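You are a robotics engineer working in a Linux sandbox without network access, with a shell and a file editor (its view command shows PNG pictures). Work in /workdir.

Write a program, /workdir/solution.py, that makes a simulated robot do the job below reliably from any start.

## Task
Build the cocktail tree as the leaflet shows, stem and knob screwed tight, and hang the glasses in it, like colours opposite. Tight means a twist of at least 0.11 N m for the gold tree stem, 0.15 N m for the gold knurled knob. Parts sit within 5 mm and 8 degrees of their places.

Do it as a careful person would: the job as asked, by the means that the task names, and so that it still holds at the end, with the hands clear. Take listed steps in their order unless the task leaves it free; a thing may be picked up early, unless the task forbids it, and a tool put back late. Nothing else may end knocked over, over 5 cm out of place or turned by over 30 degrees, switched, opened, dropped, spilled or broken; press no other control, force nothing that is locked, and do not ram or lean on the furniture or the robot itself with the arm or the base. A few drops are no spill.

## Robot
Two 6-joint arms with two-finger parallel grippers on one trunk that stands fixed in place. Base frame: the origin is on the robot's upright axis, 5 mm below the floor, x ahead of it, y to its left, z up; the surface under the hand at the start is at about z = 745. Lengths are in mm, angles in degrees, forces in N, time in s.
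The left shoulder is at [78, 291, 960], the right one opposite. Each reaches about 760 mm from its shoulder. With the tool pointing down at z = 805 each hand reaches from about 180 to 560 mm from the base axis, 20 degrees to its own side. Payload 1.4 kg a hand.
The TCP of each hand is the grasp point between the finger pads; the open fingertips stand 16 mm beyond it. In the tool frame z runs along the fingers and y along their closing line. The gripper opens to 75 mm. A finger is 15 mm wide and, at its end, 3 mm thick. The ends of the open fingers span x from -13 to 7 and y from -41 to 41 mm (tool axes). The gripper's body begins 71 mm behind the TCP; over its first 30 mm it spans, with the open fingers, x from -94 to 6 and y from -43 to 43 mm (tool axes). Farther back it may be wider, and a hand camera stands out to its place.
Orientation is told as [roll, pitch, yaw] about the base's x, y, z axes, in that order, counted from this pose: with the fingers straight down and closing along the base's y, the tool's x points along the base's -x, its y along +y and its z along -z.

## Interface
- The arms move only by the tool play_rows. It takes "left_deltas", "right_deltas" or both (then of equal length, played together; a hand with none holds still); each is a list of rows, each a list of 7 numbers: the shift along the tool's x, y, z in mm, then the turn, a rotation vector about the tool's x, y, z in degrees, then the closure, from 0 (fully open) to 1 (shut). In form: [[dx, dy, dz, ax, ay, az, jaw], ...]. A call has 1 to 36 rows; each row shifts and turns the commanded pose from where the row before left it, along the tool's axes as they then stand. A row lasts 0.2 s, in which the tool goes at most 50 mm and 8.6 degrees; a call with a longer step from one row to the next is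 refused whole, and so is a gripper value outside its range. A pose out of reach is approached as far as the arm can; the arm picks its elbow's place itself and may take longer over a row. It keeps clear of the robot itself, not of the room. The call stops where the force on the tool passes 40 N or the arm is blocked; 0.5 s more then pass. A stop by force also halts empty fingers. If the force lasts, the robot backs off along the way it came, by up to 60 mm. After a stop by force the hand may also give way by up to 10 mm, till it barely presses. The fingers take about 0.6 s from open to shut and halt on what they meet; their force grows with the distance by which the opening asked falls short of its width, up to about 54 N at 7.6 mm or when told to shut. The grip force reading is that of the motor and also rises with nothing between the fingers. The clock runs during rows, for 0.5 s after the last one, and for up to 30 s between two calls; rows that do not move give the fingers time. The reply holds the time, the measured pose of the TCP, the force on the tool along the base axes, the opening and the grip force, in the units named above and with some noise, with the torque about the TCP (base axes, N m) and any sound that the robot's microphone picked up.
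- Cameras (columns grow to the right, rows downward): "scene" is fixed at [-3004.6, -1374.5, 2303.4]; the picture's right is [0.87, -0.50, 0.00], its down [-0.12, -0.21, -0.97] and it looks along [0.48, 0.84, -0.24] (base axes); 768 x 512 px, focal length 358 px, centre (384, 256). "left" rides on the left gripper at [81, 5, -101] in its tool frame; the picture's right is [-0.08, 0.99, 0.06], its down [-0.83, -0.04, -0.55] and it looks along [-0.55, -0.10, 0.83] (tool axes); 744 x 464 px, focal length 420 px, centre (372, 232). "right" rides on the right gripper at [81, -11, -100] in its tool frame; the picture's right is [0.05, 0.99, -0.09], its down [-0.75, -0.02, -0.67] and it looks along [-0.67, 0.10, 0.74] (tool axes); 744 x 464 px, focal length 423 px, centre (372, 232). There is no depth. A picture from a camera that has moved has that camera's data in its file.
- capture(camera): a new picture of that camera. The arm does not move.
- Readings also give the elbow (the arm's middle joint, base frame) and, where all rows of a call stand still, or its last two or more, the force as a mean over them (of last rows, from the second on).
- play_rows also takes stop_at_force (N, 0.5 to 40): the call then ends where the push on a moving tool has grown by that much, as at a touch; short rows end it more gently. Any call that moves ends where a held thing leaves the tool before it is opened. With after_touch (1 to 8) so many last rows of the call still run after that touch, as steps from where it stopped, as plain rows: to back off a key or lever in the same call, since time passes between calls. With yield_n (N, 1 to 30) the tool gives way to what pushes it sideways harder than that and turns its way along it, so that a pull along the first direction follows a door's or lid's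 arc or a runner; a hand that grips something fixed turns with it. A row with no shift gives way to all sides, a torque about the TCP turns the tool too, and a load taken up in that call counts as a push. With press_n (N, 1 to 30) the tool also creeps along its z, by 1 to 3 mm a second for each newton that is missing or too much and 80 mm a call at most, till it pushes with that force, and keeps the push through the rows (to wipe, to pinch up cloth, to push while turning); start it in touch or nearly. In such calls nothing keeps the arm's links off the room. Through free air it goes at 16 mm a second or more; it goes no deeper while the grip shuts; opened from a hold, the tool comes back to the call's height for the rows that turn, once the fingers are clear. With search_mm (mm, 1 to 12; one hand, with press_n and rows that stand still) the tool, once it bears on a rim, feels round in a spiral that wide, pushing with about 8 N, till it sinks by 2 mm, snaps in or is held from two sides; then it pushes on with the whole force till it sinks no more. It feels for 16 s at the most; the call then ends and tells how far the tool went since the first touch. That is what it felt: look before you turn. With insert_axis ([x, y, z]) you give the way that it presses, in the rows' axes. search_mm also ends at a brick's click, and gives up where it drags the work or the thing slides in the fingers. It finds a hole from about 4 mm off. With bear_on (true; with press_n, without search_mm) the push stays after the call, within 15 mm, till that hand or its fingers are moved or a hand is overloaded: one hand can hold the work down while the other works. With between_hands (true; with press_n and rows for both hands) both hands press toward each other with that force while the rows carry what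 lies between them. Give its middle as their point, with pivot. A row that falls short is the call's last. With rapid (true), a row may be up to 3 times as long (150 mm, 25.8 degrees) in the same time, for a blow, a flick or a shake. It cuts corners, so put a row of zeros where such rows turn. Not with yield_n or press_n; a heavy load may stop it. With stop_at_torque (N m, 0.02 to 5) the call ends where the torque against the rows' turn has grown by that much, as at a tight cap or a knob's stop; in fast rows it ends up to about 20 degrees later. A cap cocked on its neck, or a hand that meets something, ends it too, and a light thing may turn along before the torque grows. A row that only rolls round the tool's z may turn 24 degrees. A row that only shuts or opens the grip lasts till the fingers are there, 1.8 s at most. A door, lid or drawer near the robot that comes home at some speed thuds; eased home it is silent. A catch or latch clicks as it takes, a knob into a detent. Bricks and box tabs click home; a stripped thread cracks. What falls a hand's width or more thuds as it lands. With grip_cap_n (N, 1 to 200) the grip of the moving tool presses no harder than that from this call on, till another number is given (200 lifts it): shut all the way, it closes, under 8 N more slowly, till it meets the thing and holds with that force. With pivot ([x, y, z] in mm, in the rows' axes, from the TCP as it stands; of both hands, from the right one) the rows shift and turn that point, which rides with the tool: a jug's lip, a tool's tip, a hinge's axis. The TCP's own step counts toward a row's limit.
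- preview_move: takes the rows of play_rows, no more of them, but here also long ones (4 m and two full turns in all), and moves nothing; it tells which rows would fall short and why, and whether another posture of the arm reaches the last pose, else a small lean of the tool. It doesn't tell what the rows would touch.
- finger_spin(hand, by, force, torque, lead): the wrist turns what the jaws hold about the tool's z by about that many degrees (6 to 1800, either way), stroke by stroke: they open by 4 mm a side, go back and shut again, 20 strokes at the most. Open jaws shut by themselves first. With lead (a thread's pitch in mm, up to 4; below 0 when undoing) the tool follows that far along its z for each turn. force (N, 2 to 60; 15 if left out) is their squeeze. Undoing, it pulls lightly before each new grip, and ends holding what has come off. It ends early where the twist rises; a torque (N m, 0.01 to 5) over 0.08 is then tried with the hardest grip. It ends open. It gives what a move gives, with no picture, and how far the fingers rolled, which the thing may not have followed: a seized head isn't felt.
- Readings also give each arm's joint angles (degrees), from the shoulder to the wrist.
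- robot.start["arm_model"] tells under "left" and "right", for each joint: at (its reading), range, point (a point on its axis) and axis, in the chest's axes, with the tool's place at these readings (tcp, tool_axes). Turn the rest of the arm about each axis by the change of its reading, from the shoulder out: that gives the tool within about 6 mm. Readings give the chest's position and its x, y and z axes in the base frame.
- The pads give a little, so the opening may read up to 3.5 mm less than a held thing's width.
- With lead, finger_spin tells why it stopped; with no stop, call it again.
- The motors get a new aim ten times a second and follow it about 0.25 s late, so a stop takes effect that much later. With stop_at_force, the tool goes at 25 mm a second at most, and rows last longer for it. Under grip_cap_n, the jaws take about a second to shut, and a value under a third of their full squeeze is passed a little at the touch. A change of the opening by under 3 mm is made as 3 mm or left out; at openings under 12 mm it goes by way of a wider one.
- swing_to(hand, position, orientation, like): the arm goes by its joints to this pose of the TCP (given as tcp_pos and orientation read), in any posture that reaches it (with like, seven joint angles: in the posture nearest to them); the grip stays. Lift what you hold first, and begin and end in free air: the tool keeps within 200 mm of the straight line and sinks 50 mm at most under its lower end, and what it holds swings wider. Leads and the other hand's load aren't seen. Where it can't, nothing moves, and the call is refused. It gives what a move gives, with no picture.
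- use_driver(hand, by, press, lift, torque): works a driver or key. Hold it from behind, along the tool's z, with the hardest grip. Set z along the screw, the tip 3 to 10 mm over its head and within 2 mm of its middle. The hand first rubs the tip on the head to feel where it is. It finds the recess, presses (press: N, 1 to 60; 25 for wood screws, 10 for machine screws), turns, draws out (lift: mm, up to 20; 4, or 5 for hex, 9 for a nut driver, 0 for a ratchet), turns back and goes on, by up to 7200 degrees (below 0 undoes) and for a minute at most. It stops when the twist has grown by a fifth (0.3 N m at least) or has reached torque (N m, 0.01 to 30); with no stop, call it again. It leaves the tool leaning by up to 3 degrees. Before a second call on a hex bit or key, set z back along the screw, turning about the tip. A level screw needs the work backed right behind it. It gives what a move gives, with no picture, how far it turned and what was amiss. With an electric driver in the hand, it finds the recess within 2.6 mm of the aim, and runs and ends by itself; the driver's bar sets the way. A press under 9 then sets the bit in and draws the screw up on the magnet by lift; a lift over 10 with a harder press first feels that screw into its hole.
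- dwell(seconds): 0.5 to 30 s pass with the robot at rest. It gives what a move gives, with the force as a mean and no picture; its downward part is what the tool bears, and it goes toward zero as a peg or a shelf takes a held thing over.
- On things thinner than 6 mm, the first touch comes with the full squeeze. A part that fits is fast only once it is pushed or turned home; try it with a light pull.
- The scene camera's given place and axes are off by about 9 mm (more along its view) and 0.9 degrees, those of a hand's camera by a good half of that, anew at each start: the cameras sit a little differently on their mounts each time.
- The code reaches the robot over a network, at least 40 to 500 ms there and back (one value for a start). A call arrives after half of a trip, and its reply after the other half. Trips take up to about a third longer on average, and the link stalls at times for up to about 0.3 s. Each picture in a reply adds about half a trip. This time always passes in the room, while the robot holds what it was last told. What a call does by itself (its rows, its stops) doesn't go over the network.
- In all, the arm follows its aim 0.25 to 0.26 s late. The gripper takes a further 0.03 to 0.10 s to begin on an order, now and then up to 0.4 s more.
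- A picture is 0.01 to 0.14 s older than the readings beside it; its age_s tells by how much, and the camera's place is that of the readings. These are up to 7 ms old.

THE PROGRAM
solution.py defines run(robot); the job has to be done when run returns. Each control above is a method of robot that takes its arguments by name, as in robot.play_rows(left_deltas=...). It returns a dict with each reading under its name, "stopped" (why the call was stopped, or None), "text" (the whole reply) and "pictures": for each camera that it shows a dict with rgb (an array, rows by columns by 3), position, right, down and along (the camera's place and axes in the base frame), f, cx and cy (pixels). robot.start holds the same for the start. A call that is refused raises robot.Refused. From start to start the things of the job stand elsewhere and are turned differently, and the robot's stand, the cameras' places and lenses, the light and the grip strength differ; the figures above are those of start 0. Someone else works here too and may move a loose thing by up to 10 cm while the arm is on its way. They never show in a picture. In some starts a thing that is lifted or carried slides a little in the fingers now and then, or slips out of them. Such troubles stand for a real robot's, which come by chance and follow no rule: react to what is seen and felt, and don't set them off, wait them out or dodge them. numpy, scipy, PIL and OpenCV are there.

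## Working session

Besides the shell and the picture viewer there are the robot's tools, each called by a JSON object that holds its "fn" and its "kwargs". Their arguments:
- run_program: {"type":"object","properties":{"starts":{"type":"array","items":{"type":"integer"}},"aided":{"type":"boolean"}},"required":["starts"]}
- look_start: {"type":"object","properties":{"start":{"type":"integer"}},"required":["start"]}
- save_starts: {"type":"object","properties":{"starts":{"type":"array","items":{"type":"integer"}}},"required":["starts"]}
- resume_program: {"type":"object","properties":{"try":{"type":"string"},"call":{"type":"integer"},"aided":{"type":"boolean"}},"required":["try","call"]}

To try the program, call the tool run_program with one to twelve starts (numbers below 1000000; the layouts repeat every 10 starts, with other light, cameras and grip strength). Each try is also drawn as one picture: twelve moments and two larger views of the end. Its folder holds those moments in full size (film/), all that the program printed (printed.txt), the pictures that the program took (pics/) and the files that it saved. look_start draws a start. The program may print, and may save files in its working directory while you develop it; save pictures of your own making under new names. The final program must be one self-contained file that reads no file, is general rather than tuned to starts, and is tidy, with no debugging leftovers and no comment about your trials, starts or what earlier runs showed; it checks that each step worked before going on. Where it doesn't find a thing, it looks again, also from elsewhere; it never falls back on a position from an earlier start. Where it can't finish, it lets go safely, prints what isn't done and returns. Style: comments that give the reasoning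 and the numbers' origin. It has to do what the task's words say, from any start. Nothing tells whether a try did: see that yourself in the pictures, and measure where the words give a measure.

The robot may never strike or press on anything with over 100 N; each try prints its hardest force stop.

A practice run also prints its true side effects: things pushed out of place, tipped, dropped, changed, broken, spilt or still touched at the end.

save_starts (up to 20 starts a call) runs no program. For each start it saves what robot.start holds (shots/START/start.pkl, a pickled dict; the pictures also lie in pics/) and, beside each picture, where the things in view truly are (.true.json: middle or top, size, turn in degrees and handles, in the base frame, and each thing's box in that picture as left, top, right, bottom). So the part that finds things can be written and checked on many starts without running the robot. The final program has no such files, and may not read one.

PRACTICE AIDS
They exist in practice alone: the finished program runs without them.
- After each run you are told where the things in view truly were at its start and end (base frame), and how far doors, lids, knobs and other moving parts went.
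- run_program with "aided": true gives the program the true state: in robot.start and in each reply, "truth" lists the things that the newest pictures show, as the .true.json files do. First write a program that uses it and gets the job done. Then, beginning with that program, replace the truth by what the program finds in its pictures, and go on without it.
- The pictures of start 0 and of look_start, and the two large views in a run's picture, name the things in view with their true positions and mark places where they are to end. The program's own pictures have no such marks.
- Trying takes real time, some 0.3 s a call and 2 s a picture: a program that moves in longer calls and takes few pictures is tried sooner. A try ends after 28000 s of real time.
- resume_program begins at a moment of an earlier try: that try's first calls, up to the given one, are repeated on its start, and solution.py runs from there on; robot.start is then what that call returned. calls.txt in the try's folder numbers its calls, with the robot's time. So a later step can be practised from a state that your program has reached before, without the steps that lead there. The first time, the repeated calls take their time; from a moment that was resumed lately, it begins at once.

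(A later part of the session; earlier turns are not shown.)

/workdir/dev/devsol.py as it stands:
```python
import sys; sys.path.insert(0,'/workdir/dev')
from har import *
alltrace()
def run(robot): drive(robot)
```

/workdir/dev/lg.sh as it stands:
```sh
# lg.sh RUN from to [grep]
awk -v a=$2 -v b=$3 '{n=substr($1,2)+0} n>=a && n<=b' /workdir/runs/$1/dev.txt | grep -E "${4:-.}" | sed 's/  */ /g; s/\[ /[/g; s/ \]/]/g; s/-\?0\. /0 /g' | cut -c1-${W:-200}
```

```bash
cd /workdir; cp dev/devsol.py solution.py; cat src/h_plan.py
```

```text
# ======================================================================================================
# Grasps
# ======================================================================================================

BACK_OFF, LIFT = 38.0, 30.0  # far enough for the fingertips to clear a part, and for a peg to clear its hole
SPIN_PINCH = np.array([-1, 0, 5.0])  # the point between the pads, in the tool frame, that holds a screw's head
FINGER_ROOM = 7.0  # each finger passes the part at this distance


class Grasps:
    """The ways to hold a kind of part: tool poses in its frame, for each way and each of its symmetries."""

    def __init__(self, kind, symmetries, force):
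        self.kind, self.symmetries, self.force, self.ways = kind, np.array(symmetries), force, []

    def add(self, point, closing, width, pitches, depths, cost, role="", start=-Z):
        """Pinches `point` along `closing`, `depths` beyond the TCP, with the tool pitched from `start`."""
        for pitch, depth in itertools.product(pitches, depths):
            approach = rot(pitch * closing) @ unit(start - closing * (closing @ start))
            R = np.c_[np.cross(closing, approach), closing, approach]
            tool = pose(R, point - R @ [-1, 0, depth])
            # The blades widen behind the pads and must not meet a thicker piece of the part first.
            points = apply(inv(tool), np.vstack([self.kind.shape.points, self.kind.skin]))
            if hand_shape(width + 1).distance((points[:, None] + box((-3, 3), [0], [-3])).reshape(-1, 3)).min() > 0:
                self.ways.append((tool, width, cost + 0.01 * max(depth, 0) ** 2, role))  # the tips hold less surely
        return self.gather()

    def gather(self):
        tools, self.width, self.cost, self.role = map(np.array, zip(*self.ways))
        self.tools = self.symmetries @ tools[:, None]
        return self

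    def askew(self):
        """The same ways with the hand turned by up to 28 degrees; the closing fingers turn the part square."""
        grasps, turns = copy.copy(self), np.vstack([circle(8) * 14, circle(12) * 28])[:8 if self.kind is HUB else None]
        skews = np.array([pose(p=8 * Z) @ pose(rot([a, 0, b])) @ pose(p=-8 * Z) for a, b, _ in turns])
        tools = self.tools[:, ::12] if self.kind.shape.is_round else self.tools  # those that close level
        grasps.tools, grasps.width = (tools[:, :, None] @ skews).reshape(len(tools), -1, 4, 4), self.width + 10
        return grasps

    def with_actual(self, thing, others=True):
        """These ways and, last, the one in which the thing is seen to sit in the hand."""
        grasps = Grasps(self.kind, self.symmetries, self.force)
        _, width, _, role = self.ways[thing.way]
        if role == "spin" and thing.local[2, 2] > -np.cos(12 * DEG):
            role = ""
        grasps.ways = self.ways * others + [(inv(thing.local), width, 0, role)]
        return grasps.gather()


def opening_for(width):
    return min(75, round(width + 2 * FINGER_ROOM))


def make_grasps():
    """Roles: "seat" may put the part in its place, "spin" holds it along its axis, "" only moves it about."""
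    turns = [pose(rot(a * Z)) for a in range(0, 360, 15)]
    all_round, slanted = range(0, 360, 15), [s * a for s in (-1, 1) for a in (30, 36, 42, 46, 50, 55, 60, 65)]
    across = [s * a for s in (-1, 1) for a in (70, 80, 90, 100, 110, 120, 128, 135, 139)]
    glass = Grasps(PINK_GLASS, turns, 12).add(Z * 55, Y, 56, range(-70, 71, 10), [0], 0, "seat")
    glass.add(Z * 65, Y, 56, (-71, -67, -63), [8], 1, "seat")  # these reach farthest
    glass.add(Z * 50, Y, 56, [s * a for s in (-1, 1) for a in (85, 100, 115, 130)], [0], 0.5)
    hub = Grasps(HUB, turns[::6] + [turn @ pose(rot(180 * X), Z * HUB_HEIGHT) for turn in turns[::6]], 25)
    hub.add(Z * HUB_HEIGHT / 2, Y, 56, range(-90, 90, 9), [3, 6, 9], 0, "seat")
    for side in (-1, 1):
        hub.add(Z * HUB_HEIGHT / 2 + [16 * side, 0, 5], -side * Y, 56, (-52, -47, -40), [9], 1, "seat")
    stem = Grasps(STEM, turns, 200).add(Z * 58, Y, 22.2, slanted + across, [0, 4, 8], 0)  # at its centre of mass
    knob = Grasps(KNOB, turns, 30).add(Z * 29, Y, 22.2, slanted + across, [4, 7.5, 10], 0)
    for side in (-1, 1):
        knob.add(Z * 22.5, side * Z, 45, [0], [7, 10], 1.5, start=X)  # end to end
    for pitch in (-6, -3, 0, 3, 6):
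        stem.add(Z * 119, Y, 36, [pitch], [5], abs(pitch) / 3, "spin")
        knob.add(Z * 28, Y, 22.2, [pitch], [5], abs(pitch) / 3, "spin")
    branch = Grasps(BRANCH, [np.eye(4)], 200)
    for side in (-1, 1):
        for x, cost in ((1, 1.5), (14, 0.4), (26, 0), (40, 0.5)):
            branch.add(np.array([x, 0, 7]), side * Y, 11, all_round, [2, 6, 10.5], cost, "seat")
            branch.add(np.array([x, 0, 8]), side * Y, 11, [-side * 14 - a for a in (50, 53, 56)], [10.5], cost, "seat")
        branch.add(np.array([14, 0, 3.5]), side * Y, 11, (0, 20, 35, 43, -20, -35, -43), [11], 1, start=Z)  # on its back
        for x in (25, 42):
            branch.add(np.array([x, 0, 7]), side * Z, 14, all_round, [6, 10], 0.5, start=Y)
        for a in (35, 50, 70, 90, 110, 130, 145):  # across the ring, closing level as the branch lies on the table
            closing = side * unit(np.cross(rot(a * Z) @ Y, BRANCH.rests[0][0][2]))
            branch.add(RING_MIDDLE - 4 * Z, closing, 53.2, range(0, 360, 10), [9], 1.2)
        for out in circle(8)[[0, 1, 2, 6, 7]]:  # by the ring's wall; a flat finger in its curve needs 10 mm
            branch.add(RING_MIDDLE - 4 * Z + 22 * out, side * out, 10, all_round, [11], 2.5)
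    foot = Grasps(FOOT, turns, 200).add(Z * 36, Y, 8, [-60, -57, -54, *range(-50, 51, 10)], [10, 12], 0)
    return {PINK_GLASS: glass, PURPLE_GLASS: glass, HUB: hub, STEM: stem, KNOB: knob, BRANCH: branch, FOOT: foot}


GRASPS = make_grasps()


def squared_up(kind, T):
    """A round part's pose with its y axis level, so that one of its grasps closes level too."""
    if kind.shape.is_round and abs(T[2, 2]) < 0.9:
        return pose(frame(T[:3, 2], Z), T[:3, 3])
    return T


def backed_off(tools, by=BACK_OFF):
    return tools @ pose(p=-by * Z)


def awkwardness(tools, joints):
    """Prefers joints away from their ends, fingers that close level and a tool that points down."""
    return 3 * reach_cost(joints) + 2 * tools[..., 2, 1] ** 2 + 0.6 * (1 + tools[..., 2, 2])


def grasp_costs(obstacles, grasps, T, allowed=True):
    """Cost of each (way, symmetry) of taking a part at T, or of leaving it there; inf where that cannot be done."""
    arm, tools = obstacles.arm, T @ grasps.tools
    cost = np.full(tools.shape[:2], np.inf)
    index = np.nonzero(np.reshape(allowed, (-1, 1)) & above_table(tools, grasps, obstacles.height))
    tools, way = tools[index], index[0]
    joints = arm.joints_for(np.stack([tools, backed_off(tools, 0.6 * BACK_OFF), pose(p=0.6 * LIFT * Z) @ tools]))
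    found = awkwardness(tools, joints).mean(0)
    for tool in obstacles.unlucky:
        found += 4 * (norm((tools - tool)[:, :3] * [60, 60, 60, 1], axis=(1, 2)) < 30)
    for width in set(grasps.width[way]):
        some = np.isfinite(found) & (grasps.width[way] == width)
        if some.any():
            wide, narrow = hand_spheres(opening_for(width)), hand_spheres(round(width))
            gap = np.min([obstacles.of_hand(tools[some], np.vstack([wide, narrow[:24], wide[::3] - [0, 0, 25, 0]])),
                          obstacles.of_hand(pose(p=LIFT * Z) @ tools[some], wide[-39:]),
                          *(obstacles.of_links(Posture(arm, q[some])) for q in joints)], axis=0)
            found[some] += np.where(gap < 1, np.inf, 2 / np.maximum(gap, 1))
    cost[index] = found
    return cost


def taking(obstacles, kind, T, allowed=True):
    """The grasps by which a part at T is taken, and their costs: square ones if any will do."""
    grasps = GRASPS[kind]
    costs = grasp_costs(obstacles, grasps, T, allowed)
    stands = kind.shape.is_round and T[2, 2] > 0.9
    if costs.min() > 6 and not stands:
        askew = grasp_costs(obstacles, grasps.askew, T, allowed) + 4
        if askew.min() < costs.min():
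            return grasps.askew, askew
    return grasps, costs


def above_table(tools, grasps, height):
    """A quick first test of grasps: the hand's outermost corners keep off the table."""
    corners = np.array([[6, 0, 16], [-6, 0, 16], [-20, 0, 0], [-100, 25, -55], [104, 0, -96]])
    lowest = tools[..., 2, 3] + (tools[..., 2, :3:2] @ corners[:, ::2].T - abs(tools[..., 2, 1:2]) * (
        corners[:, 1] + np.minimum(grasps.width / 2 + FINGER_ROOM, 37.5)[:, None, None])).min(-1)
    return (lowest > height) & (tools[..., 2, 2] < -0.1)


# ======================================================================================================
# Getting a part into the right hand the right way round, if need be by way of the table
# ======================================================================================================

MOVE_COST = 6.0  # each further pick and put is worth this much awkwardness


class Stop:
    """A pose in which a part is let go, and the one in which it then comes to rest."""

    def __init__(self, release, rest=None):
        self.release, self.rest = release, release if rest is None else rest
        self.cost, self.suits = 0.0, lambda rest: True


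def room_around(world, points, leave_out=()):
    """Distance on the table from each point to the nearest thing, reserved place or table edge."""
    room = np.minimum(world.table_margin(points) + 10, points[:, 0] - 180)
    for thing in world.things:
        if thing not in leave_out:
            room = np.minimum(room, cKDTree(apply(thing.T, thing.kind.bulk[::3])[:, :2]).query(points[:, :2])[0])
    for centre, radius in world.reserved:
        room = np.minimum(room, norm(points[:, :2] - centre[:2], axis=1) - radius)
    return room


def table_stops(world, thing):
    """Free places within easy reach, with the poses in which the part may be left there."""
    kind, grid = thing.kind, box(range(220, 700, 20), range(-760, 761, 20), [world.height])
    room = room_around(world, grid, [thing])
    for other in world.loose(*PARTS):  # a hand that reaches far lies low, and needs the table free before the part
        base = world.nearest_arm(other.middle).base
        if other is not thing and norm((other.middle - base)[:2]) > 620:
            room = np.minimum(room, norm((grid - other.middle - 120 * unit(base - other.middle))[:, :2], axis=1) - 30)
    far = np.min([norm((grid - arm.base)[:, :2], axis=1) for arm in world.arms], axis=0)
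    merit, spots = np.where((room > 40) & (far < 640), np.minimum(room, 100) - abs(far - 380) / 5, -np.inf), []
    while len(spots) < 16 and np.isfinite(merit.max()):
        spots.append(grid[merit.argmax()])
        merit[norm(grid - spots[-1], axis=1) < 110] = -np.inf
    R, height = kind.rests[0]
    manners = [(R, R, height)]
    if kind in (STEM, KNOB):
        manners.append((kind.rests[1][0], *kind.rests[1]))
    if kind is BRANCH:  # let go when rolled by 35 degrees it sinks onto peg and ring; it would balance at 60
        manners += [(rot(9 * Y) @ rot(roll * X), R, height) for roll in (-35, 35) if thing.T[2, 2] < 0.9]
        if thing.T[2, 2] < -0.3:  # from its back it goes end over end onto its ring, and tips onto its peg
            manners += [(rot(66 * Y), R, height)]
    R = squared_up(kind, thing.T)[:3, :3]
    if thing.parent is world.table and all(angle_between(R[2], resting[2]) > 20 for _, resting, _ in manners):
        manners.append((R, R, -(kind.shape.points @ R[2]).min()))  # just as it lies now
    stops = []
    for spot, (released, resting, height) in itertools.product(spots, manners):
        period = 1 if kind.shape.is_round and resting[2, 2] > 0.99 else kind.period
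        for yaw in range(0, period, 15 if kind is HUB else 30):
            turn = pose(rot(yaw * Z), spot) @ pose(p=-(resting @ kind.shape.middle) * [1, 1, 0])
            stops.append(Stop(turn @ pose(released, -Z * (kind.shape.points @ released[2]).min()),
                              turn @ pose(resting, Z * height)))
    skins = carried(np.array([stop.rest for stop in stops]), kind.skin)
    room = room_around(world, skins.reshape(-1, 3), [thing]).reshape(len(stops), -1).min(1)
    return [stop for stop, free in zip(stops, room) if free > 18]


class Leg:
    """One pick and put: by which arm, where to, and what each way of holding costs from then on."""

    def __init__(self, arm, stop, onward):
        self.arm, self.stop, self.onward = arm, stop, onward


def plan_leg(world, thing, goals, arms, role):
    """The first leg of the cheapest chain of picks and puts that ends with one of the arms at one of the goals."""
    obstacles = [Obstacles(world, arm, [thing], other_arm=False) for arm in world.arms]
    grasps, holder = GRASPS[thing.kind], thing.parent if thing.parent in world.arms else None
    if holder:
        grasps = grasps.with_actual(thing)
    finishing = [(arm in arms) & ((grasps.role == role) | (not role)) for arm in world.arms]
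    stops, exact = [Stop(squared_up(thing.kind, thing.T))] + goals, set()
    costs = np.full((2, 2, len(stops), len(grasps.cost)), np.inf)  # by taking or putting, arm, stop and way

    def work_out(putting, a, j):
        allowed = finishing[a] if 0 < j <= len(goals) else True
        if j == 0:
            costs[0, a, 0] = taking(obstacles[a], thing.kind, stops[0].rest)[1].min(1)
        else:
            T = stops[j].release if putting else stops[j].rest
            allowed = allowed & stops[j].suits(stops[j].rest)
            costs[putting, a, j] = grasp_costs(obstacles[a], grasps, T, allowed).min(1) + stops[j].cost
        exact.add((putting, a, j))

    def guess(T, allowed=(True, True)):
        tools = T @ grasps.tools
        cost, index = np.full((2, *tools.shape[:2]), np.inf), above_table(tools, grasps, world.height + 1)
        for a, arm in enumerate(world.arms):
            if norm((T[:3, 3] - arm.base)[:2]) < 780:
                cost[a][index] = 1.5 + awkwardness(tools[index], arm.joints(tools[index]))
        return [np.where(may, c.min(1), np.inf) for may, c in zip(allowed, cost)]

    def search():
        """Value iteration on guessed costs, which are worked out properly along the best chain only."""
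        for _ in range(150):
            left = np.where([0 < j <= len(goals) for j in range(len(stops))], 0, np.inf)
            for _ in range(4):
                onward = (costs[1] + left[:, None]).min(1) + grasps.cost + MOVE_COST
                left = np.minimum(left, (costs[0] + onward[:, None]).min((0, 2)))
            if np.isinf(left[0]):
                break
            chain, j = [], 0
            while left[j] > 0:
                a, way = np.unravel_index((costs[0, :, j] + onward).argmin(), onward.shape)
                chain.append((0, a, j))
                j = int((costs[1, a, :, way] + left).argmin())
                chain.append((1, a, j))
            if exact.issuperset(chain):
                _, a, j = chain[1]
                return left[0], Leg(world.arms[a], stops[j], (costs[1, a, j] + grasps.cost)[:, None])
            for link in set(chain) - exact:
                work_out(*link)
        return np.inf, None

    for a, arm in enumerate(world.arms):
        if holder:
            costs[0, a, 0, -1] = 0 if arm is holder else np.inf
            exact.add((0, a, 0))
        else:
            work_out(0, a, 0)
    if np.isinf(costs[0, :, 0]).all() or not goals:
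        return None
    costs[1, :, 1:] = np.stack([np.add(guess(goal.release, finishing), goal.cost) for goal in goals], axis=1)
    total, leg = search()
    if total > 2 * MOVE_COST + 3:
        between = table_stops(world, thing)
        stops += between
        for stop in between:
            take = guess(stop.rest)
            both = [take, take if abs(stop.release - stop.rest)[:3, :3].max() < 0.01 else guess(stop.release)]
            costs = np.concatenate([costs, np.array(both)[:, :, None]], axis=2)
        total, leg = search()
    return leg


def plan_hook(world, arm, thing):
    """A tool pose with the shut fingertips resting behind a bump of the thing, and the pull that is to follow."""
    inward = unit((arm.base - thing.middle) * [1, 1, 0])
    ground = pose(frame(Z, inward), [*thing.middle[:2], world.height])
    body = apply(inv(ground) @ thing.T, thing.kind.bulk)
    xs, ys = np.arange(-60, 100, 2.0), np.arange(-52, 53, 4.0)
    obstacles, best = Obstacles(world, arm, [thing], other_arm=False), (np.inf, None)
    # Rolled by a quarter turn the camera is beside the hand, so that it can lie flat and reach far.
    for lean, roll in itertools.product((30, 40, 48, 54, 58, 61, 64, 67), (-90, 90)):
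        ahead = body[:, 0] - xs[:, None]
        under = np.where(ahead > -2, body[:, 2] + 3 - ahead * np.tan((80 - lean) * DEG), 0)  # the fingers taper by 10
        rests = np.array([under[:, abs(body[:, 1] - y) < 6].max(1, initial=4) for y in ys])
        climbs = cv2.dilate(rests, np.ones((1, 9)), anchor=(0, 0)) - rests
        # On a flat top the tips hold by friction. Either hold has to bear an aim that is a little off.
        flat = (rests > 10) & (cv2.morphologyEx(rests, cv2.MORPH_GRADIENT, np.ones((7, 9))) < 1.5)
        climbs = np.where(flat, 2.6, cv2.erode(climbs, np.ones((3, 3))))
        j, i = np.nonzero(climbs > 2.5)
        if len(i):
            R = ground[:3, :3] @ rot(lean * Y) @ frame(-Z, X) @ rot(roll * Z)
            tools = poses(R, apply(ground, np.c_[xs[i], ys[j], rests[j, i]]) - 16 * R[:, 2])
            joints = arm.joints_for(tools)
            costs = reach_cost(joints) - np.minimum(climbs[j, i], 7) + 0.1 * abs(ys[j] - body[:, 1].mean())
            costs[np.minimum(obstacles.of_hand(tools, hand_spheres(2)),
                             obstacles.of_links(Posture(arm, np.nan_to_num(joints)))) < 1] = np.inf
            best = min(best, (costs.min(), tools[costs.argmin()]), key=lambda entry: entry[0])
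    skin = apply(thing.T, thing.kind.skin) + 4 * Z
    free = obstacles.of_spheres(skin + np.arange(10, 81, 10)[:, None, None] * inward, np.zeros(len(skin))) > 2
    if best[1] is None or not free[:2].all():
        raise Trouble(f"the {thing.kind.name} is out of reach")
    return best[1], inward * 10 * np.cumprod(free).sum()
```

```bash
cd /workdir; cat src/i_handling.py
```

```text
# ======================================================================================================
# Looking, picking and putting down
# ======================================================================================================

PARKED = np.array([-15, -25, 100, 65, 90, 0.0])  # the hand high over its own side


class Handler(Rig):
    def __init__(self, robot):
        super().__init__(robot)
        self.attempted, self.lost_at = None, None

    def park(self, arm):
        if not norm(arm.joints(arm.read) - PARKED) < 8:
            self.travel(arm, PARKED)

    def go(self, arm, T):
        """Travels to the true pose T, with the other arm out of the way."""
        self.park(self.other(arm))
        self.travel(arm, arm.joints_for(T))

    def viewpoint(self, arm, marks, distances, elevations, subjects, shunned):
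        """The best (cost, joints) from which the arm's camera sees the marks, away from the shunned eye points."""
        # The clear part of the picture lies between its top edge, 29 degrees from its middle, and the fingertips.
        slant = (angle_between(arm.camera.local[:3, 2], Z) - 29 + 36) / 2
        sight, tools, costs = rot(-slant * Y) @ Z, [], []
        for azimuth, (i, distance), (k, elevation) in itertools.product(
                range(-170, 180, 10), enumerate(distances), enumerate(elevations)):
            R = rot(azimuth * Z) @ rot((elevation + slant - 90) * Y) @ DOWN
            tools.append(pose(R, marks.mean(0) - R @ (distance * sight + arm.camera.local[:3, 3])))
            costs.append(0.7 * (i + k))
        joints, eyes = arm.joints_for(np.array(tools)), carried(np.array(tools), arm.camera.local[None, :3, 3])[:, 0]
        costs += 2 * reach_cost(joints) + np.nan_to_num(norm((joints - arm.joints(arm.read)) * LEVER, axis=1)) / 900
        for eye in shunned:
            costs += 4 * np.clip(1 - norm(eyes - eye, axis=1) / 150, 0, 1)
        obstacles, best = Obstacles(self.world, arm, other_arm=self.other(arm).held is not None), (np.inf, None)
        screens = [(shape, inv(T)) for shape, T, _ in obstacles.bodies if all(norm(T - t.T) > 0 for t in subjects)]
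        order = np.argsort(costs)[:np.isfinite(costs).sum()]
        for batch in np.array_split(order, len(order) // 30 + 1):
            batch = batch[costs[batch] < best[0]]
            for index in batch[obstacles.of_postures(joints[batch], 75) > TRAVEL_MARGIN + 2] if len(batch) else ():
                hidden = np.any([shape.entry(apply(T, eyes[index]), apply(T, marks)) < 1 for shape, T in screens], axis=0)
                best = min(best, (costs[index] + 8 * hidden.mean(), joints[index]), key=lambda entry: entry[0])
        return best

    def inspect(self, marks, distances=(260, 330, 420), elevations=(62, 50, 74, 38, 28), subjects=(), shunned=()):
        """Takes a picture of some points with the empty hand that is best placed for it; returns that arm."""
        choices = [(*self.viewpoint(arm, np.atleast_2d(marks), distances, elevations, subjects, shunned), arm)
                   for arm in self.arms if not arm.held]
        cost, joints, arm = min(choices, key=lambda entry: entry[0])
        if np.isinf(cost):
            return None
        if not self.other(arm).held:
            self.park(self.other(arm))
        arm.jaw = 0.0  # what matters then shows between the fingers
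        self.travel(arm, joints)
        self.look(arm)
        return arm

    def look_anew(self, thing, **view):
        self.inspect(apply(thing.T, thing.kind.skin), subjects=[thing], shunned=thing.tried_from[-4:], **view)

    def survey(self, kinds, near):
        """Looks over the table, from ever new places, until all things of the kinds are found."""
        world = self.world
        places = [(x, side * y) for x, y in ((360, 260), (330, 40), (380, 520), (560, 330), (560, 80), (220, 130),
                                             (560, 600), (720, 180), (720, 450), (230, 420), (330, 720))
                  for side in (1, -1)]
        if near is not None:
            places = [near[:2], near[:2] - [70, 0]] + sorted(places, key=lambda place: norm(place - near[:2]))
        checked = []
        for place in places:
            for _ in range(4):
                unsure = [t for t in world.things if t.kind in world.lacking() and t.parent is world.table
                          and (not t.confirmed or t.misses) and checked.count(t) < 3]
                if unsure and world.pictures > 5:
                    checked.append(min(unsure, key=lambda t: norm(t.middle[:2])))
                    self.look_anew(checked[-1])
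            if not set(kinds) & set(world.lacking()) and world.pictures > 5:
                break
            self.inspect(np.array([*place, world.height]), distances=(360, 300, 440))

    def hover(self, arm, T, up=0.0, back=0.0):
        """T raised or backed off as asked. Where the arm has no room for that, it leans outward or goes less far."""
        outward = np.cross(unit((T[:3, 3] - arm.base) * [1, 1, 0]), Z)
        options = np.array([nudged(backed_off(T, share * back), np.r_[share * up * Z, lean * outward])
                            for share, lean in itertools.product((1, 0.8, 0.6, 0.4), (0, 3, 6, 10))])
        joints = arm.joints_for(options)
        fine = np.isfinite(reach_cost(joints))
        if not fine.any():
            raise Trouble(f"the {arm.name} arm has no room to approach")
        gaps = Obstacles(self.world, arm, other_arm=False).of_postures(joints[fine])
        return options[fine][np.argmax(gaps > min(0, gaps.max() - 3))]

    def approach(self, arm, thing, onward):
        """Sets the open fingers round a thing in the best of the ways with a finite onward cost; returns that way."""
        for _ in range(3):
            thing.local = squared_up(thing.kind, thing.local)
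            obstacles = Obstacles(self.world, arm, [thing], other_arm=False)
            grasps, costs = taking(obstacles, thing.kind, thing.T, np.isfinite(onward).any(1))
            costs = costs + onward
            way, symmetry = np.unravel_index(costs.argmin(), costs.shape)
            if np.isinf(costs[way, symmetry]):
                raise Trouble(f"the {thing.kind.name} cannot be taken as planned")
            planned = self.attempted = thing.T @ grasps.tools[way, symmetry]
            arm.jaw = 1 - max(opening_for(grasps.width[way]), 45) / 75
            self.go(arm, self.hover(arm, planned, back=BACK_OFF + 12))
            self.look(arm)  # someone may have moved it meanwhile
            if thing.seen_in != self.world.pictures:
                self.freely(arm, self.line(arm, self.hover(arm, arm.T, up=25, back=40), 25))
                self.look(arm)
            if thing.seen_in != self.world.pictures:
                thing.misses, self.lost_at = max(1, thing.misses), thing.middle
                raise Trouble(f"the {thing.kind.name} is not where it was")
            tool = thing.T @ grasps.tools[way, symmetry]
            if norm(step_between(planned, tool)) < 9:
                arm.jaw = 1 - opening_for(grasps.width[way]) / 75
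                self.move(arm, self.hover(arm, tool, back=22), within=2.5)
                self.move(arm, tool, 8, within=1.3)
                return way
        raise Trouble(f"the {thing.kind.name} does not stay put")

    def pick(self, arm, thing, onward):
        grasps = GRASPS[thing.kind]
        thing.way = self.approach(arm, thing, onward)
        width, local = grasps.width[thing.way], inv(arm.T) @ thing.T
        self.shut(arm, grasps.force)
        if not width - 5 < arm.opening < width + 5:  # the pads give by up to 3.5 mm
            self.withdraw(arm, width)
            raise Trouble(f"the fingers did not close properly on the {thing.kind.name}")
        # The closing fingers centre the thing and turn it square to them; the rest of its pose stays as it was.
        meant = min((inv(tool) for tool in grasps.tools[thing.way]), key=lambda T: norm(step_between(T, local)))
        off = local @ inv(meant)
        local = pose(rot(rotvec(off) * Y), off[:3, 3] * [1, 0, 1]) @ meant
        arm.held = thing
        self.world.attach(thing, arm, local, about_pads(local, (1.5, 0.6, 1.5), (1.5, 4, 1.5)))
        self.move(arm, self.hover(arm, arm.T, up=LIFT), 8)
        self.check_hold(arm)

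    def lost_load(self, arm):
        """Whether the fingers have shut on nothing where a thing was; it then has to be found again."""
        thing = arm.held
        if thing is None or arm.opening > GRASPS[thing.kind].width[thing.way] / 2 - 2:
            return False
        arm.held, self.lost_at = None, arm.T[:3, 3]
        self.world.forget(thing)
        return True

    def check_hold(self, arm, watcher=None):
        """Makes sure that the hand still has its load, and sees how it sits."""
        thing = arm.held
        if self.lost_load(arm):
            raise Trouble(f"the {thing.kind.name} slipped out of the fingers")
        self.world.loosen(thing, about_pads(thing.local, (0.5, 0.15, 0.5), (0.3, 1.2, 0.3)))
        self.look(arm)
        if watcher:
            self.look(watcher)

    def tool_for(self, arm, T):
        """The best tool pose that has the load at T, or None."""
        grasps = GRASPS[arm.held.kind].with_actual(arm.held, others=False)
        costs = grasp_costs(Obstacles(self.world, arm, other_arm=False, slack=2), grasps, T)[0]
        return T @ grasps.tools[0, costs.argmin()] if np.isfinite(costs.min()) else None

    @staticmethod
    def aligned(arm, tool, T):
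        """The tool pose near the given one that has the load, as it now sits in the hand, at T."""
        load = tool @ arm.held.local
        if arm.held.kind.shape.is_round:
            T = pose(swing(load[:3, 2], T[:3, 2]) @ load[:3, :3], T[:3, 3])
        else:
            T = min(T @ GRASPS[arm.held.kind].symmetries, key=lambda option: norm(step_between(option, load)[3:]))
        return T @ inv(arm.held.local)

    def withdraw(self, arm, width):
        self.open(arm, opening_for(max(width, arm.opening)))
        self.move(arm, self.hover(arm, arm.T, back=BACK_OFF), 12)

    def put_down(self, arm, stop, tool):
        world, thing = self.world, arm.held
        release, rest = (inv(world.table.T) @ T for T in (stop.release, stop.rest))
        self.go(arm, self.hover(arm, tool, up=LIFT))
        self.check_hold(arm)
        if room_around(world, apply(stop.rest, thing.kind.skin), [thing]).min() < 6:
            raise Trouble(f"the place for the {thing.kind.name} is no longer free")
        tool = self.aligned(arm, tool, world.table.T @ release)
        self.move(arm, shifted(tool, 6 * Z), 10, within=2)
        self.move(arm, shifted(tool, -4 * Z), 3)  # the soft joints take up what is too much
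        arm.held = None
        world.attach(thing, world.table, rest, spread((6, 6, 1), (2, 2, 8)))
        self.withdraw(arm, arm.opening)
        self.look(arm)

    def fetch(self, thing, goals, arms, role):
        """Gets a thing into a hand that can bring it to one of the goals. Returns the arm, the goal and the tool pose."""
        for _ in range(6):
            stops = goals()
            leg = plan_leg(self.world, thing, stops, arms, role)
            if leg is None:
                raise NoWay(thing)
            if not leg.arm.held:
                self.pick(leg.arm, thing, leg.onward)
            tool = self.attempted = self.tool_for(leg.arm, leg.stop.release)
            if tool is not None:
                if leg.stop in stops:
                    return leg.arm, leg.stop, tool
                self.put_down(leg.arm, leg.stop, tool)
        raise Trouble(f"the {thing.kind.name} would not come right in the hand")

    def lay_down(self, arm):
        """Puts the load on a free place within easy reach as it hangs in the fingers, and lets it settle as it will."""
        world, thing = self.world, arm.held
        grid = box(range(220, 640, 30), range(-720, 721, 30), [world.height])
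        room = np.minimum(room_around(world, grid, [thing]), thing.kind.shape.radius + 30)
        cost = norm(grid - thing.middle, axis=1) + 2 * abs(norm((grid - arm.base)[:, :2], axis=1) - 420) - 10 * room
        for spot, yaw in itertools.product(grid[np.argsort(cost)[:80]], (0, 45, -45, 90, -90)):
            R = rot(yaw * Z) @ thing.T[:3, :3]
            stop = Stop(pose(R, spot - [*(R @ thing.kind.shape.middle)[:2], (thing.kind.shape.points @ R[2]).min()]))
            tool = self.attempted = self.tool_for(arm, stop.release)
            if tool is not None:
                return self.put_down(arm, stop, tool)
        raise Trouble(f"there is no place to put the {thing.kind.name} down")

    def draw_nearer(self, thing):
        """Hooks the shut fingertips over a part that lies too far away for a grasp, and draws it over the table."""
        arm = self.world.nearest_arm(thing.middle)
        arm.jaw = 0.4
        self.go(arm, self.hover(arm, plan_hook(self.world, arm, thing)[0], up=45))
        self.look(arm)
        if thing.misses:
            raise Trouble(f"the {thing.kind.name} is not where it was")
        tool, pull = plan_hook(self.world, arm, thing)
        arm.jaw, self.attempted = 0.98, tool
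        self.go(arm, self.hover(arm, tool, up=22))
        self.move(arm, shifted(tool, 14 * Z), 8, within=2)
        self.move(arm, shifted(tool, -4 * Z), 4)  # about 2 N
        self.freely(arm, [shifted(arm.aim, pull * (k + 1) / 20) for k in range(20)])
        self.relax(arm)
        self.world.shove(thing, (arm.T[:3, 3] - tool[:3, 3]) * [0.8, 0.8, 0], 15)
        self.move(arm, self.hover(arm, arm.T, up=50), 10)
        self.look_anew(thing)
```

```bash
cd /workdir; cat src/e_arm.py src/c_parts.py; cat dev/wg.py; ls runs/023_start5/ck; cd dev; W=170 bash lg.sh 023_start5 100 150 "PIC|>>|##|STOP"; grep STOP ../runs/023_start7/dev.txt | cut -c1-300
```

```text
# ======================================================================================================
# The arms: kinematics, and a model of how the true pose differs from the one that is read
# ======================================================================================================

# Link measures and joint ranges as in robot.start["arm_model"], without its fixed third joint.
SHOULDER_OUT, UPPER_ARM, FOREARM, FOREARM_BEND, WRIST, TOOL_LENGTH, TOOL_ASIDE = 20, 264, 252.24, 13.76, 74, 166.6, 44
JOINT_LOW, JOINT_HIGH = np.array([-148, -88, 2, -88, 2, -118.0]), np.array([173, 118, 175, 88, 178, 118.0])
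USUAL_JOINTS = np.array([15, 25, 85, 60, 90, 0.0])
DOWN = np.diag([-1.0, 1.0, -1.0])  # the tool's axes at orientation [0, 0, 0]

# Standard deviations of the error model: shift and tilt of the arm's base, then for each joint its offset, its
# sag under gravity (per N m), and its error growing with the angle and with its square (per 100 degrees).
ERROR_SPREAD = np.r_[7, 7, 7, 1, 1, 1.5, 1.5, 1.5, 2, 2, 2, 0, 0.15, 0.2, 0.8, 0.8, 0, [1.2] * 6, [0.5] * 6]

LINK = {name: Shape().add_piece(box(*spans), BLACK) for name, spans in {
    "upper arm": ((-45, 45), (-45, 45), (-40, 300)), "forearm": ((-75, 45), (-45, 45), (-40, 290)),
    "wrist": ((-95, 32), (-32, 32), (-70, 32)), "motor": ((-100, -12), (-32, 32), (-200, -85)),
    "camera": ((-20, 112), (-26, 26), (-135, -90))}.items()}


def frame(z, x):
    """Axes with the given z, and x as near to the given direction as can be."""
    z = unit(z)
    y = unit(np.cross(z, x))
    return np.stack([np.cross(y, z), y, np.broadcast_to(z, y.shape)], axis=-1)


def poses(R, p):
    T = np.zeros(np.broadcast_shapes(np.shape(R)[:-2], np.shape(p)[:-1]) + (4, 4))
    T[..., :3, :3], T[..., :3, 3], T[..., 3, 3] = R, p, 1
    return T


class Posture:
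    """Forward kinematics for one set of joint angles or a stack of them."""

    def __init__(self, arm, joints):
        q = np.moveaxis(np.asarray(joints) * DEG, -1, 0)[..., None]
        out = np.cos(q[0]) * X - arm.side * np.sin(q[0]) * Y
        across = np.cross(Z, out)

        def pitched(a):
            return np.sin(a) * out + np.cos(a) * Z

        self.shoulder = arm.base + SHOULDER_OUT * out
        self.elbow = self.shoulder + UPPER_ARM * pitched(q[1])
        self.wrist = self.elbow + FOREARM * pitched(q[1] + q[2] - FOREARM_BEND * DEG)
        self.ahead, self.under = pitched(q[1] + q[2] + q[3]), pitched(q[1] + q[2] + q[3] + np.pi / 2)
        self.knuckle = self.wrist + WRIST * self.ahead
        z = np.sin(q[4]) * self.ahead - arm.side * np.cos(q[4]) * across
        x = np.cos(q[5]) * self.under - arm.side * np.sin(q[5]) * np.cross(z, self.under)
        self.tool = poses(frame(z, x), self.knuckle + TOOL_LENGTH * z + TOOL_ASIDE * x)
        self.pivots = [arm.base, self.shoulder, self.elbow, self.wrist, self.knuckle, self.knuckle]
        self.axes = [-arm.side * Z, across, across, across, -arm.side * self.under, -arm.side * z]

    def gravity(self):
        """Rough torque (N m) of the links' weight on each joint; the sag that goes with it is estimated."""
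        weights = [(14, (self.shoulder + self.elbow) / 2), (10, (self.elbow + self.wrist) / 2), (5, self.wrist),
                   (10, self.knuckle + 55 * self.tool[..., :3, 2])]
        return np.stack([sum((np.cross(at - pivot, -Z * newton / 1000) * axis).sum(-1) for newton, at in weights[k:])
                         for k, pivot, axis in zip((0, 0, 1, 2, 3, 3), self.pivots, self.axes)], axis=-1)


class Arm:
    """One arm. `read` and `aim` are tool poses as the robot counts them; true_pose() corrects such a pose."""

    def __init__(self, name, start):
        self.name, self.side = name, 1 if name == "left" else -1
        self.base = np.array(start["chest position"]) + [60, 300 * self.side, 0]
        self.errors, self.wobble = np.zeros(len(ERROR_SPREAD)), np.zeros(6)
        self.note(start)
        self.aim, self.adrift, self.jaw = self.read, False, 1 - min(self.opening, 75) / 75
        self.lens = {key: start["pictures"][name][key] for key in ("f", "cx", "cy")}
        model = start["arm_model"][name]
        exact = pose(Rotation.from_matrix(np.array(model["tool_axes"]).T).as_matrix(), self.read[:3, 3])
        self.told_mount = inv(exact) @ camera_pose(start["pictures"][name])
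        self.pictured_at, self.whites, self.held = self.joints(self.read), [], None

    def note(self, reply):
        turn = Rotation.from_euler("xyz", reply[self.name + "_orientation"], degrees=True).as_matrix()
        self.read = pose(turn @ DOWN, reply[self.name + "_tcp_pos"])
        self.opening, self.twist = reply[self.name + "_width"], reply[self.name + "_ft_torque"][2]

    def joints(self, T):
        """Inverse kinematics, elbow up, for one tool pose or a stack; NaN where it is out of reach."""
        x, z = T[..., :3, 0], T[..., :3, 2]
        knuckle = T[..., :3, 3] - TOOL_LENGTH * z - TOOL_ASIDE * x - self.base
        out = unit(knuckle * [1, 1, 0])
        pitch = (np.arctan2((z * out).sum(-1), z[..., 2]) + 0.5) % (2 * np.pi) - 0.5
        under = np.cos(pitch)[..., None] * out - np.sin(pitch)[..., None] * Z
        r = (knuckle * out).sum(-1) - SHOULDER_OUT - WRIST * np.sin(pitch)
        h = knuckle[..., 2] - WRIST * np.cos(pitch)
        cosine = (r * r + h * h - UPPER_ARM ** 2 - FOREARM ** 2) / (2 * UPPER_ARM * FOREARM)
        bend = np.arccos(np.where(abs(cosine) <= 1.002, np.clip(cosine, -1, 1), np.nan))
        lift = np.arctan2(r, h) - np.arctan2(FOREARM * np.sin(bend), UPPER_ARM + FOREARM * np.cos(bend))
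        bend = bend + FOREARM_BEND * DEG
        aside = np.arcsin(np.clip((z * np.cross(Z, out)).sum(-1), -1, 1))
        roll = np.arctan2((np.cross(under, x) * z).sum(-1), (under * x).sum(-1))
        return np.stack([-self.side * np.arctan2(out[..., 1], out[..., 0]), lift, bend, pitch - lift - bend,
                         np.pi / 2 + self.side * aside, -self.side * roll], axis=-1) / DEG

    def error_terms(self, q):
        away = (q - USUAL_JOINTS) / 100
        return np.stack([np.ones_like(q), Posture(self, q).gravity(), away, away ** 2], axis=-2)

    def joint_errors(self, q):
        return (self.error_terms(q) * self.errors[5:].reshape(4, 6)).sum(-2)

    def base_error(self):
        return pose(rot([*self.errors[3:5], 0]), self.base + self.errors[:3]) @ pose(p=-self.base)

    def true_pose(self, read):
        q = self.joints(read)
        return nudged(self.base_error() @ Posture(self, q + self.joint_errors(q)).tool, self.wobble)

    def joints_for(self, T):
        """The joint readings at which the tool truly is at T (one pose or a stack)."""
        T = poses(rot(-self.wobble[3:]) @ T[..., :3, :3], T[..., :3, 3] - self.wobble[:3])
        true = self.joints(inv(self.base_error()) @ T)
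        return true - self.joint_errors(true - self.errors[5:11])

    def locate(self, size):
        """The true tool pose and its derivative by the estimator's state."""
        q = self.joints(self.read)
        posture, T = Posture(self, q + self.joint_errors(q)), self.true_pose(self.read)
        by_joint = np.array([np.r_[np.cross(axis, posture.tool[:3, 3] - pivot) * DEG, axis]
                             for pivot, axis in zip(posture.pivots, posture.axes)]).T
        J = np.zeros((6, size))
        J[:, self.slots] = np.hstack([step_map(np.eye(3), T[:3, 3] - self.base)[:, :5],
                                      *(by_joint * term for term in self.error_terms(q)), np.eye(6)])
        return T, J

    def correct(self, step):
        self.errors, self.wobble = self.errors + step[:-6], self.wobble + step[-6:]

    @property
    def T(self):
        return self.true_pose(self.read)

    def bodies(self):
        """The arm as (shape, pose) bodies, to tell what it hides from the other camera."""
        p, T = Posture(self, self.joints(self.read)), self.T
        ahead = [np.cross(p.axes[1], b - a) for a, b in ((p.shoulder, p.elbow), (p.elbow, p.wrist))]
        return [(hand_shape(round(self.opening)), T), (LINK["motor"], T), (LINK["camera"], T),
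                (LINK["wrist"], pose(frame(p.ahead, p.under), p.knuckle)),
                (LINK["upper arm"], pose(frame(p.elbow - p.shoulder, ahead[0]), p.shoulder)),
                (LINK["forearm"], pose(frame(p.wrist - p.elbow, ahead[1]), p.elbow))]


def camera_pose(data):
    axes = np.array([data["right"], data["down"], data["along"]]).T
    return pose(Rotation.from_matrix(axes).as_matrix(), data["position"])


# ======================================================================================================
# The parts. Their measures come from outlines fitted to close pictures taken from several sides.
# Each part's origin is the middle of the face that it sits on in the finished tree, with z up.
# ======================================================================================================

BOSS_TOP, FOOT_STUD_TOP = 28.0, 41.0
COLLAR_TOP, STEM_LENGTH = 121.0, 156.0
HUB_HEIGHT, SOCKET_RADIUS = 26.0, 17.5
PEG_LENGTH, RING_MIDDLE = 20.0, np.array([82.5, 0.0, 14.0])
BOSS = [(21.8, 24), (21.8, BOSS_TOP)]  # (radius, z) of the gold disc on the foot
GLASS_SINKS = 27.0  # the glass's shoulder meets the ring this far above its base


class Kind:
    """A sort of thing: its shape, how many there are, and the (rotation, height) in which it rests on a plane."""

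    def __init__(self, name, shape, count, rests, period=360):
        self.name, self.shape, self.count, self.rests, self.period = name, shape, count, rests, period
        self.colour = shape.colours[0]
        self.cell = 2.0 if shape.radius < 35 else 2.5 if shape.radius < 85 else 6.0
        low, high = shape.points.min(0), shape.points.max(0)
        grid = box(*[np.arange(a + self.cell / 2, b, self.cell) for a, b in zip(low, high)])
        depth = -shape.distance(grid)
        self.bulk = grid[(depth > 0) & (depth < 1.6 * self.cell)]  # enough points to draw its silhouette
        both = np.vstack([shape.points, self.bulk[:0 if self.cell > 3 else None]])
        self.skin = both[np.unique(both // 11, axis=0, return_index=True)[1]]  # and to keep it clear of others


def make_kinds():
    upright, lying = (np.eye(3), 0.0), rot(90 * Y)
    foot = Shape(2.5, True).add_turned([(90, 0), (90, 22.5), (88.6, 24)], MARBLE)
    foot.add_turned(BOSS, GOLD)
    foot.add_piece(np.vstack([circle(8) * 4 + Z * z for z in (BOSS_TOP, FOOT_STUD_TOP)]), GOLD)
    stem = Shape(2.0, True).add_turned([(20, 0), (20, 3.6), (11.1, 15.8), (11.1, 109), (18, 117), (18, COLLAR_TOP),
                                        (5, COLLAR_TOP), (5, 144.2), (2.8, 144.2), (2.8, STEM_LENGTH)], GOLD)
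    knob = Shape(1.2, True).add_turned([(10.7, 0), (10.7, 3.7), (7.8, 8.1), (7.8, 14), (11.1, 18.1), (11.1, 36.1),
                                        (6.5, 43), (1.7, 45)], GOLD)
    hub = Shape(2.0).add_solid(box((-28, 28), (-28, 28), (0, HUB_HEIGHT)), WALNUT)
    for z, up in ((HUB_HEIGHT, 1), (0, -1)):
        hub.add_hole(circle(16)[::up] * 5.7 + Z * z, Z * up, WALNUT)
        for out in circle(4):
            hub.add_hole(circle(4, 0.5)[::up] * 5.4 * 2 ** 0.5 + out * SOCKET_RADIUS + Z * z, Z * up, WALNUT)
    branch = Shape(2.0).add_turned([(26.6, 6), (26.6, 14)], GOLD, bore=21.4, at=RING_MIDDLE * X)
    branch.add_solid(box((-5, 58), (-5.5, 5.5), (0, 14)), GOLD)
    branch.add_solid(box((-5, 5), (-4.7, 4.7), (0.5 - PEG_LENGTH, 1)), GOLD)
    rest = Shape(5.0).add_solid(box((-125, 125), (-37, 37), (0, 24)), BEECH)
    # A branch rests on peg and ring (tilted by 14), level in the rest, on either side, on its back, or leaning.
    branch_rests = [(rot(14 * Y), 20.6), (np.eye(3), 23.0), (rot(180 * X), 14.0)]
    for side in (-1, 1):
        branch_rests += [(rot(-14.5 * Y) @ rot(90 * side * X), 6.6), (rot(-10 * Y) @ rot(40 * side * X), 17.0)]
    kinds = [Kind("foot", foot, 1, [upright]), Kind("branch rest", rest, 1, [upright], 180),
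             Kind("hub", hub, 1, [upright, (lying, 28.0)], 90),
             Kind("stem", stem, 1, [upright, (rot(91 * Y), 20.0)]), Kind("branch", branch, 4, branch_rests),
             Kind("knob", knob, 1, [upright, (lying, 11.1)])]
    for name, colour in (("pink glass", PINK), ("purple glass", PURPLE)):
        glass = Shape(2.5, True).add_turned([(16.3, 0), (20.3, 25.5), (28, 30), (28, 74)], colour)
        glass.add_hole(circle(48) * 25.8 + Z * 74, Z, colour)
        kinds.append(Kind(name, glass, 2, [upright, (lying, 28.0)]))
    return kinds


KINDS = FOOT, REST, HUB, STEM, BRANCH, KNOB, PINK_GLASS, PURPLE_GLASS = make_kinds()
PARTS, GLASSES = KINDS[2:], KINDS[-2:]

# A finger is a blade: (z, x of its back edge, thickness of its front edge) in the tool frame, from pictures.
FINGER = [(16, -6, 2.2), (0, -19.9, 5.1), (-12.3, -28.5, 7.2), (-28, -43, 13.7), (-40, -61, 18.7), (-56, -100, 24)]
FINGER_FRONT = 6.2


@functools.lru_cache(maxsize=64)
def hand_shape(opening):
    hand = Shape(1.5)
    for side in (-1, 1):
        cuts = [np.array([[FINGER_FRONT, 0, z], [FINGER_FRONT, thick, z], [back, min(thick, 3), z], [back, 0, z]])
                for z, back, thick in FINGER]
        cuts = [(cut + Y * (opening / 2 + 0.4)) * [1, side, 1] for cut in cuts]
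        for a, b in zip(cuts, cuts[1:]):
            hand.add_piece(np.vstack([a, b]), BLACK)
            if b[0, 2] >= -40:
                hand.add_line(a[1], b[1], X, side * unit(np.cross(b[1] - a[1], a[2] - a[1])), BLACK)
            if b[0, 2] >= -28:
                hand.add_line(a[3], b[3], -side * Y, unit(np.cross(Y, b[3] - a[3])), BLACK)
        hand.add_line(cuts[0][0], cuts[0][3], -side * Y, Z, BLACK)
    half = max(43.0, opening / 2 + 24)
    return hand.add_piece(box((-100, 7), (-half, half), (-88, -55)), BLACK)


"""why no grasp: wg.py pkl kind"""
from fake import *
H=load(sys.argv[1]); w=H.world; t=max([t for t in w.loose() if t.kind.name==sys.argv[2]],key=w.remoteness); a=w.nearest_arm(t.middle)
print(t.middle,norm((t.middle-a.base)[:2]),t.T[:3,2],t.local[2,3]); T=squared_up(t.kind,t.T)
for g in (GRASPS[t.kind],GRASPS[t.kind].askew):
    tools=T@g.tools; J=a.joints_for(tools); ok=np.isfinite(reach_cost(J)); at=above_table(tools,g,w.height)
    print('reach',ok.sum(),'table',(ok&at).sum()); o=Obstacles(w,a,[t],other_arm=False); rows=[]
    for i,k in np.argwhere(ok&at):
        gap=o.of_hand(tools[i,k][None],hand_spheres(opening_for(g.width[i])))[0]; rows.append((round(gap,1),round(o.of_links(Posture(a,J[i,k][None]))[0],1),g.width[i],i,k,tools[i,k][:3,2].round(2).tolist(),tools[i,k][:3,0].round(2).tolist(),J[i,k].round().tolist()))
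    for r in sorted(rows)[::-1][:4]: print(*r)
0.pkl
112.pkl
131.pkl
135.pkl
138.pkl
141.pkl
47.pkl
69.pkl
86.pkl
99.pkl
[102 166] PIC 27 l 0.1s 2 
[102 166] >> draw_nearer branch[783.2 213.9 745.5]
[104 170] PIC 28 l 0.1s 1 
[110 181] >> look_anew branch[725.6 221.1 745.7]
[112 185] PIC 29 l 0.7s 2 bran[-7. 0.7 -13.4 36.6 -85.5 -3.6] s0.98/0.98
[112 185] >> set_aside branch[725.8 223.7 759.6]
[112 185] >> fetch branch[725.8 223.7 759.6] 
[112 185] >> pick left branch[725.8 223.7 759.6] 
[114 190] PIC 30 l 0.1s 1 
[122 197] PIC 31 l 0.1s 1 HELD bran[3.1 0.2 -1.5 -0.8 2.7 -0.2] s0.95/0.91
[122 197] >> put_down left stop[423.5 549.4 747.7][-1. -0.1 0.] 
[124 202] PIC 32 l 0.1s 3 HELD bran[0.1 0 -0.2 0 0 0.1] s0.92/0.85
[131 209] PIC 33 l 0.5s 4 
[131 209] >> set_aside knob[751.2 21.1 751.7]
[131 209] >> fetch knob[751.2 21.1 751.7] 
[131 209] >> make_way knob[751.2 21.1 751.7]
[131 209] >> look_anew knob[751.2 21.1 751.7]
[134 217] PIC 34 r 0.1s 1 
[134 217] >> draw_nearer knob[751.2 21.2 751.9]
[134 217] ## TROUBLE the knob is out of reach ['draw_nearer:1903', 'plan_hook:1672']
[135 220] >> set_aside knob[751.2 21.2 751.9]
[135 220] >> fetch knob[751.2 21.2 751.9] 
[135 220] >> make_way knob[751.2 21.2 751.9]
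[135 220] >> look_anew knob[751.2 21.2 751.9]
[137 222] PIC 35 r 0.1s 2 
[137 222] >> draw_nearer knob[751.2 21.2 751.9]
[137 222] ## TROUBLE the knob is out of reach ['draw_nearer:1903', 'plan_hook:1672']
[138 225] >> set_aside knob[751.2 21.2 751.9]
[138 225] >> fetch knob[751.2 21.2 751.9] 
[138 225] >> make_way knob[751.2 21.2 751.9]
[138 225] >> look_anew knob[751.2 21.2 751.9]
[140 227] PIC 36 r 0.2s 5 
[140 227] >> draw_nearer knob[751.3 21.2 751.7]
[140 227] ## TROUBLE the knob is out of reach ['draw_nearer:1903', 'plan_hook:1672']
[141 230] >> set_aside knob[751.3 21.2 751.7]
[141 230] >> fetch knob[751.3 21.2 751.7] 
[141 230] >> make_way knob[751.3 21.2 751.7]
[141 230] >> look_anew knob[751.3 21.2 751.7]
[144 237] PIC 37 l 0.1s 5 
[144 237] >> draw_nearer knob[751.4 21.7 751.5]
[146 241] PIC 38 l 0.1s 1 
[146 241] ## TROUBLE the knob is out of reach ['draw_nearer:1907', 'plan_hook:1672']
[147 244] ## END 0 pics 38 cpu 23
[73 129] l 2 [0. 0. 0. 0. 0. 0.] 1.0 {'grip_cap_n': 200} -> [695.7  40.7 788.7] [  3.6 -54.1 -35.4] F [ 9.1 -3.6 -2.4] t 0.04 w 10.2 5.3 STOP stopped in row 1 (left hand): the force on the tool passed its limit at 40 N (the readings are from after the stop); the commanded pose is now the measured on
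```

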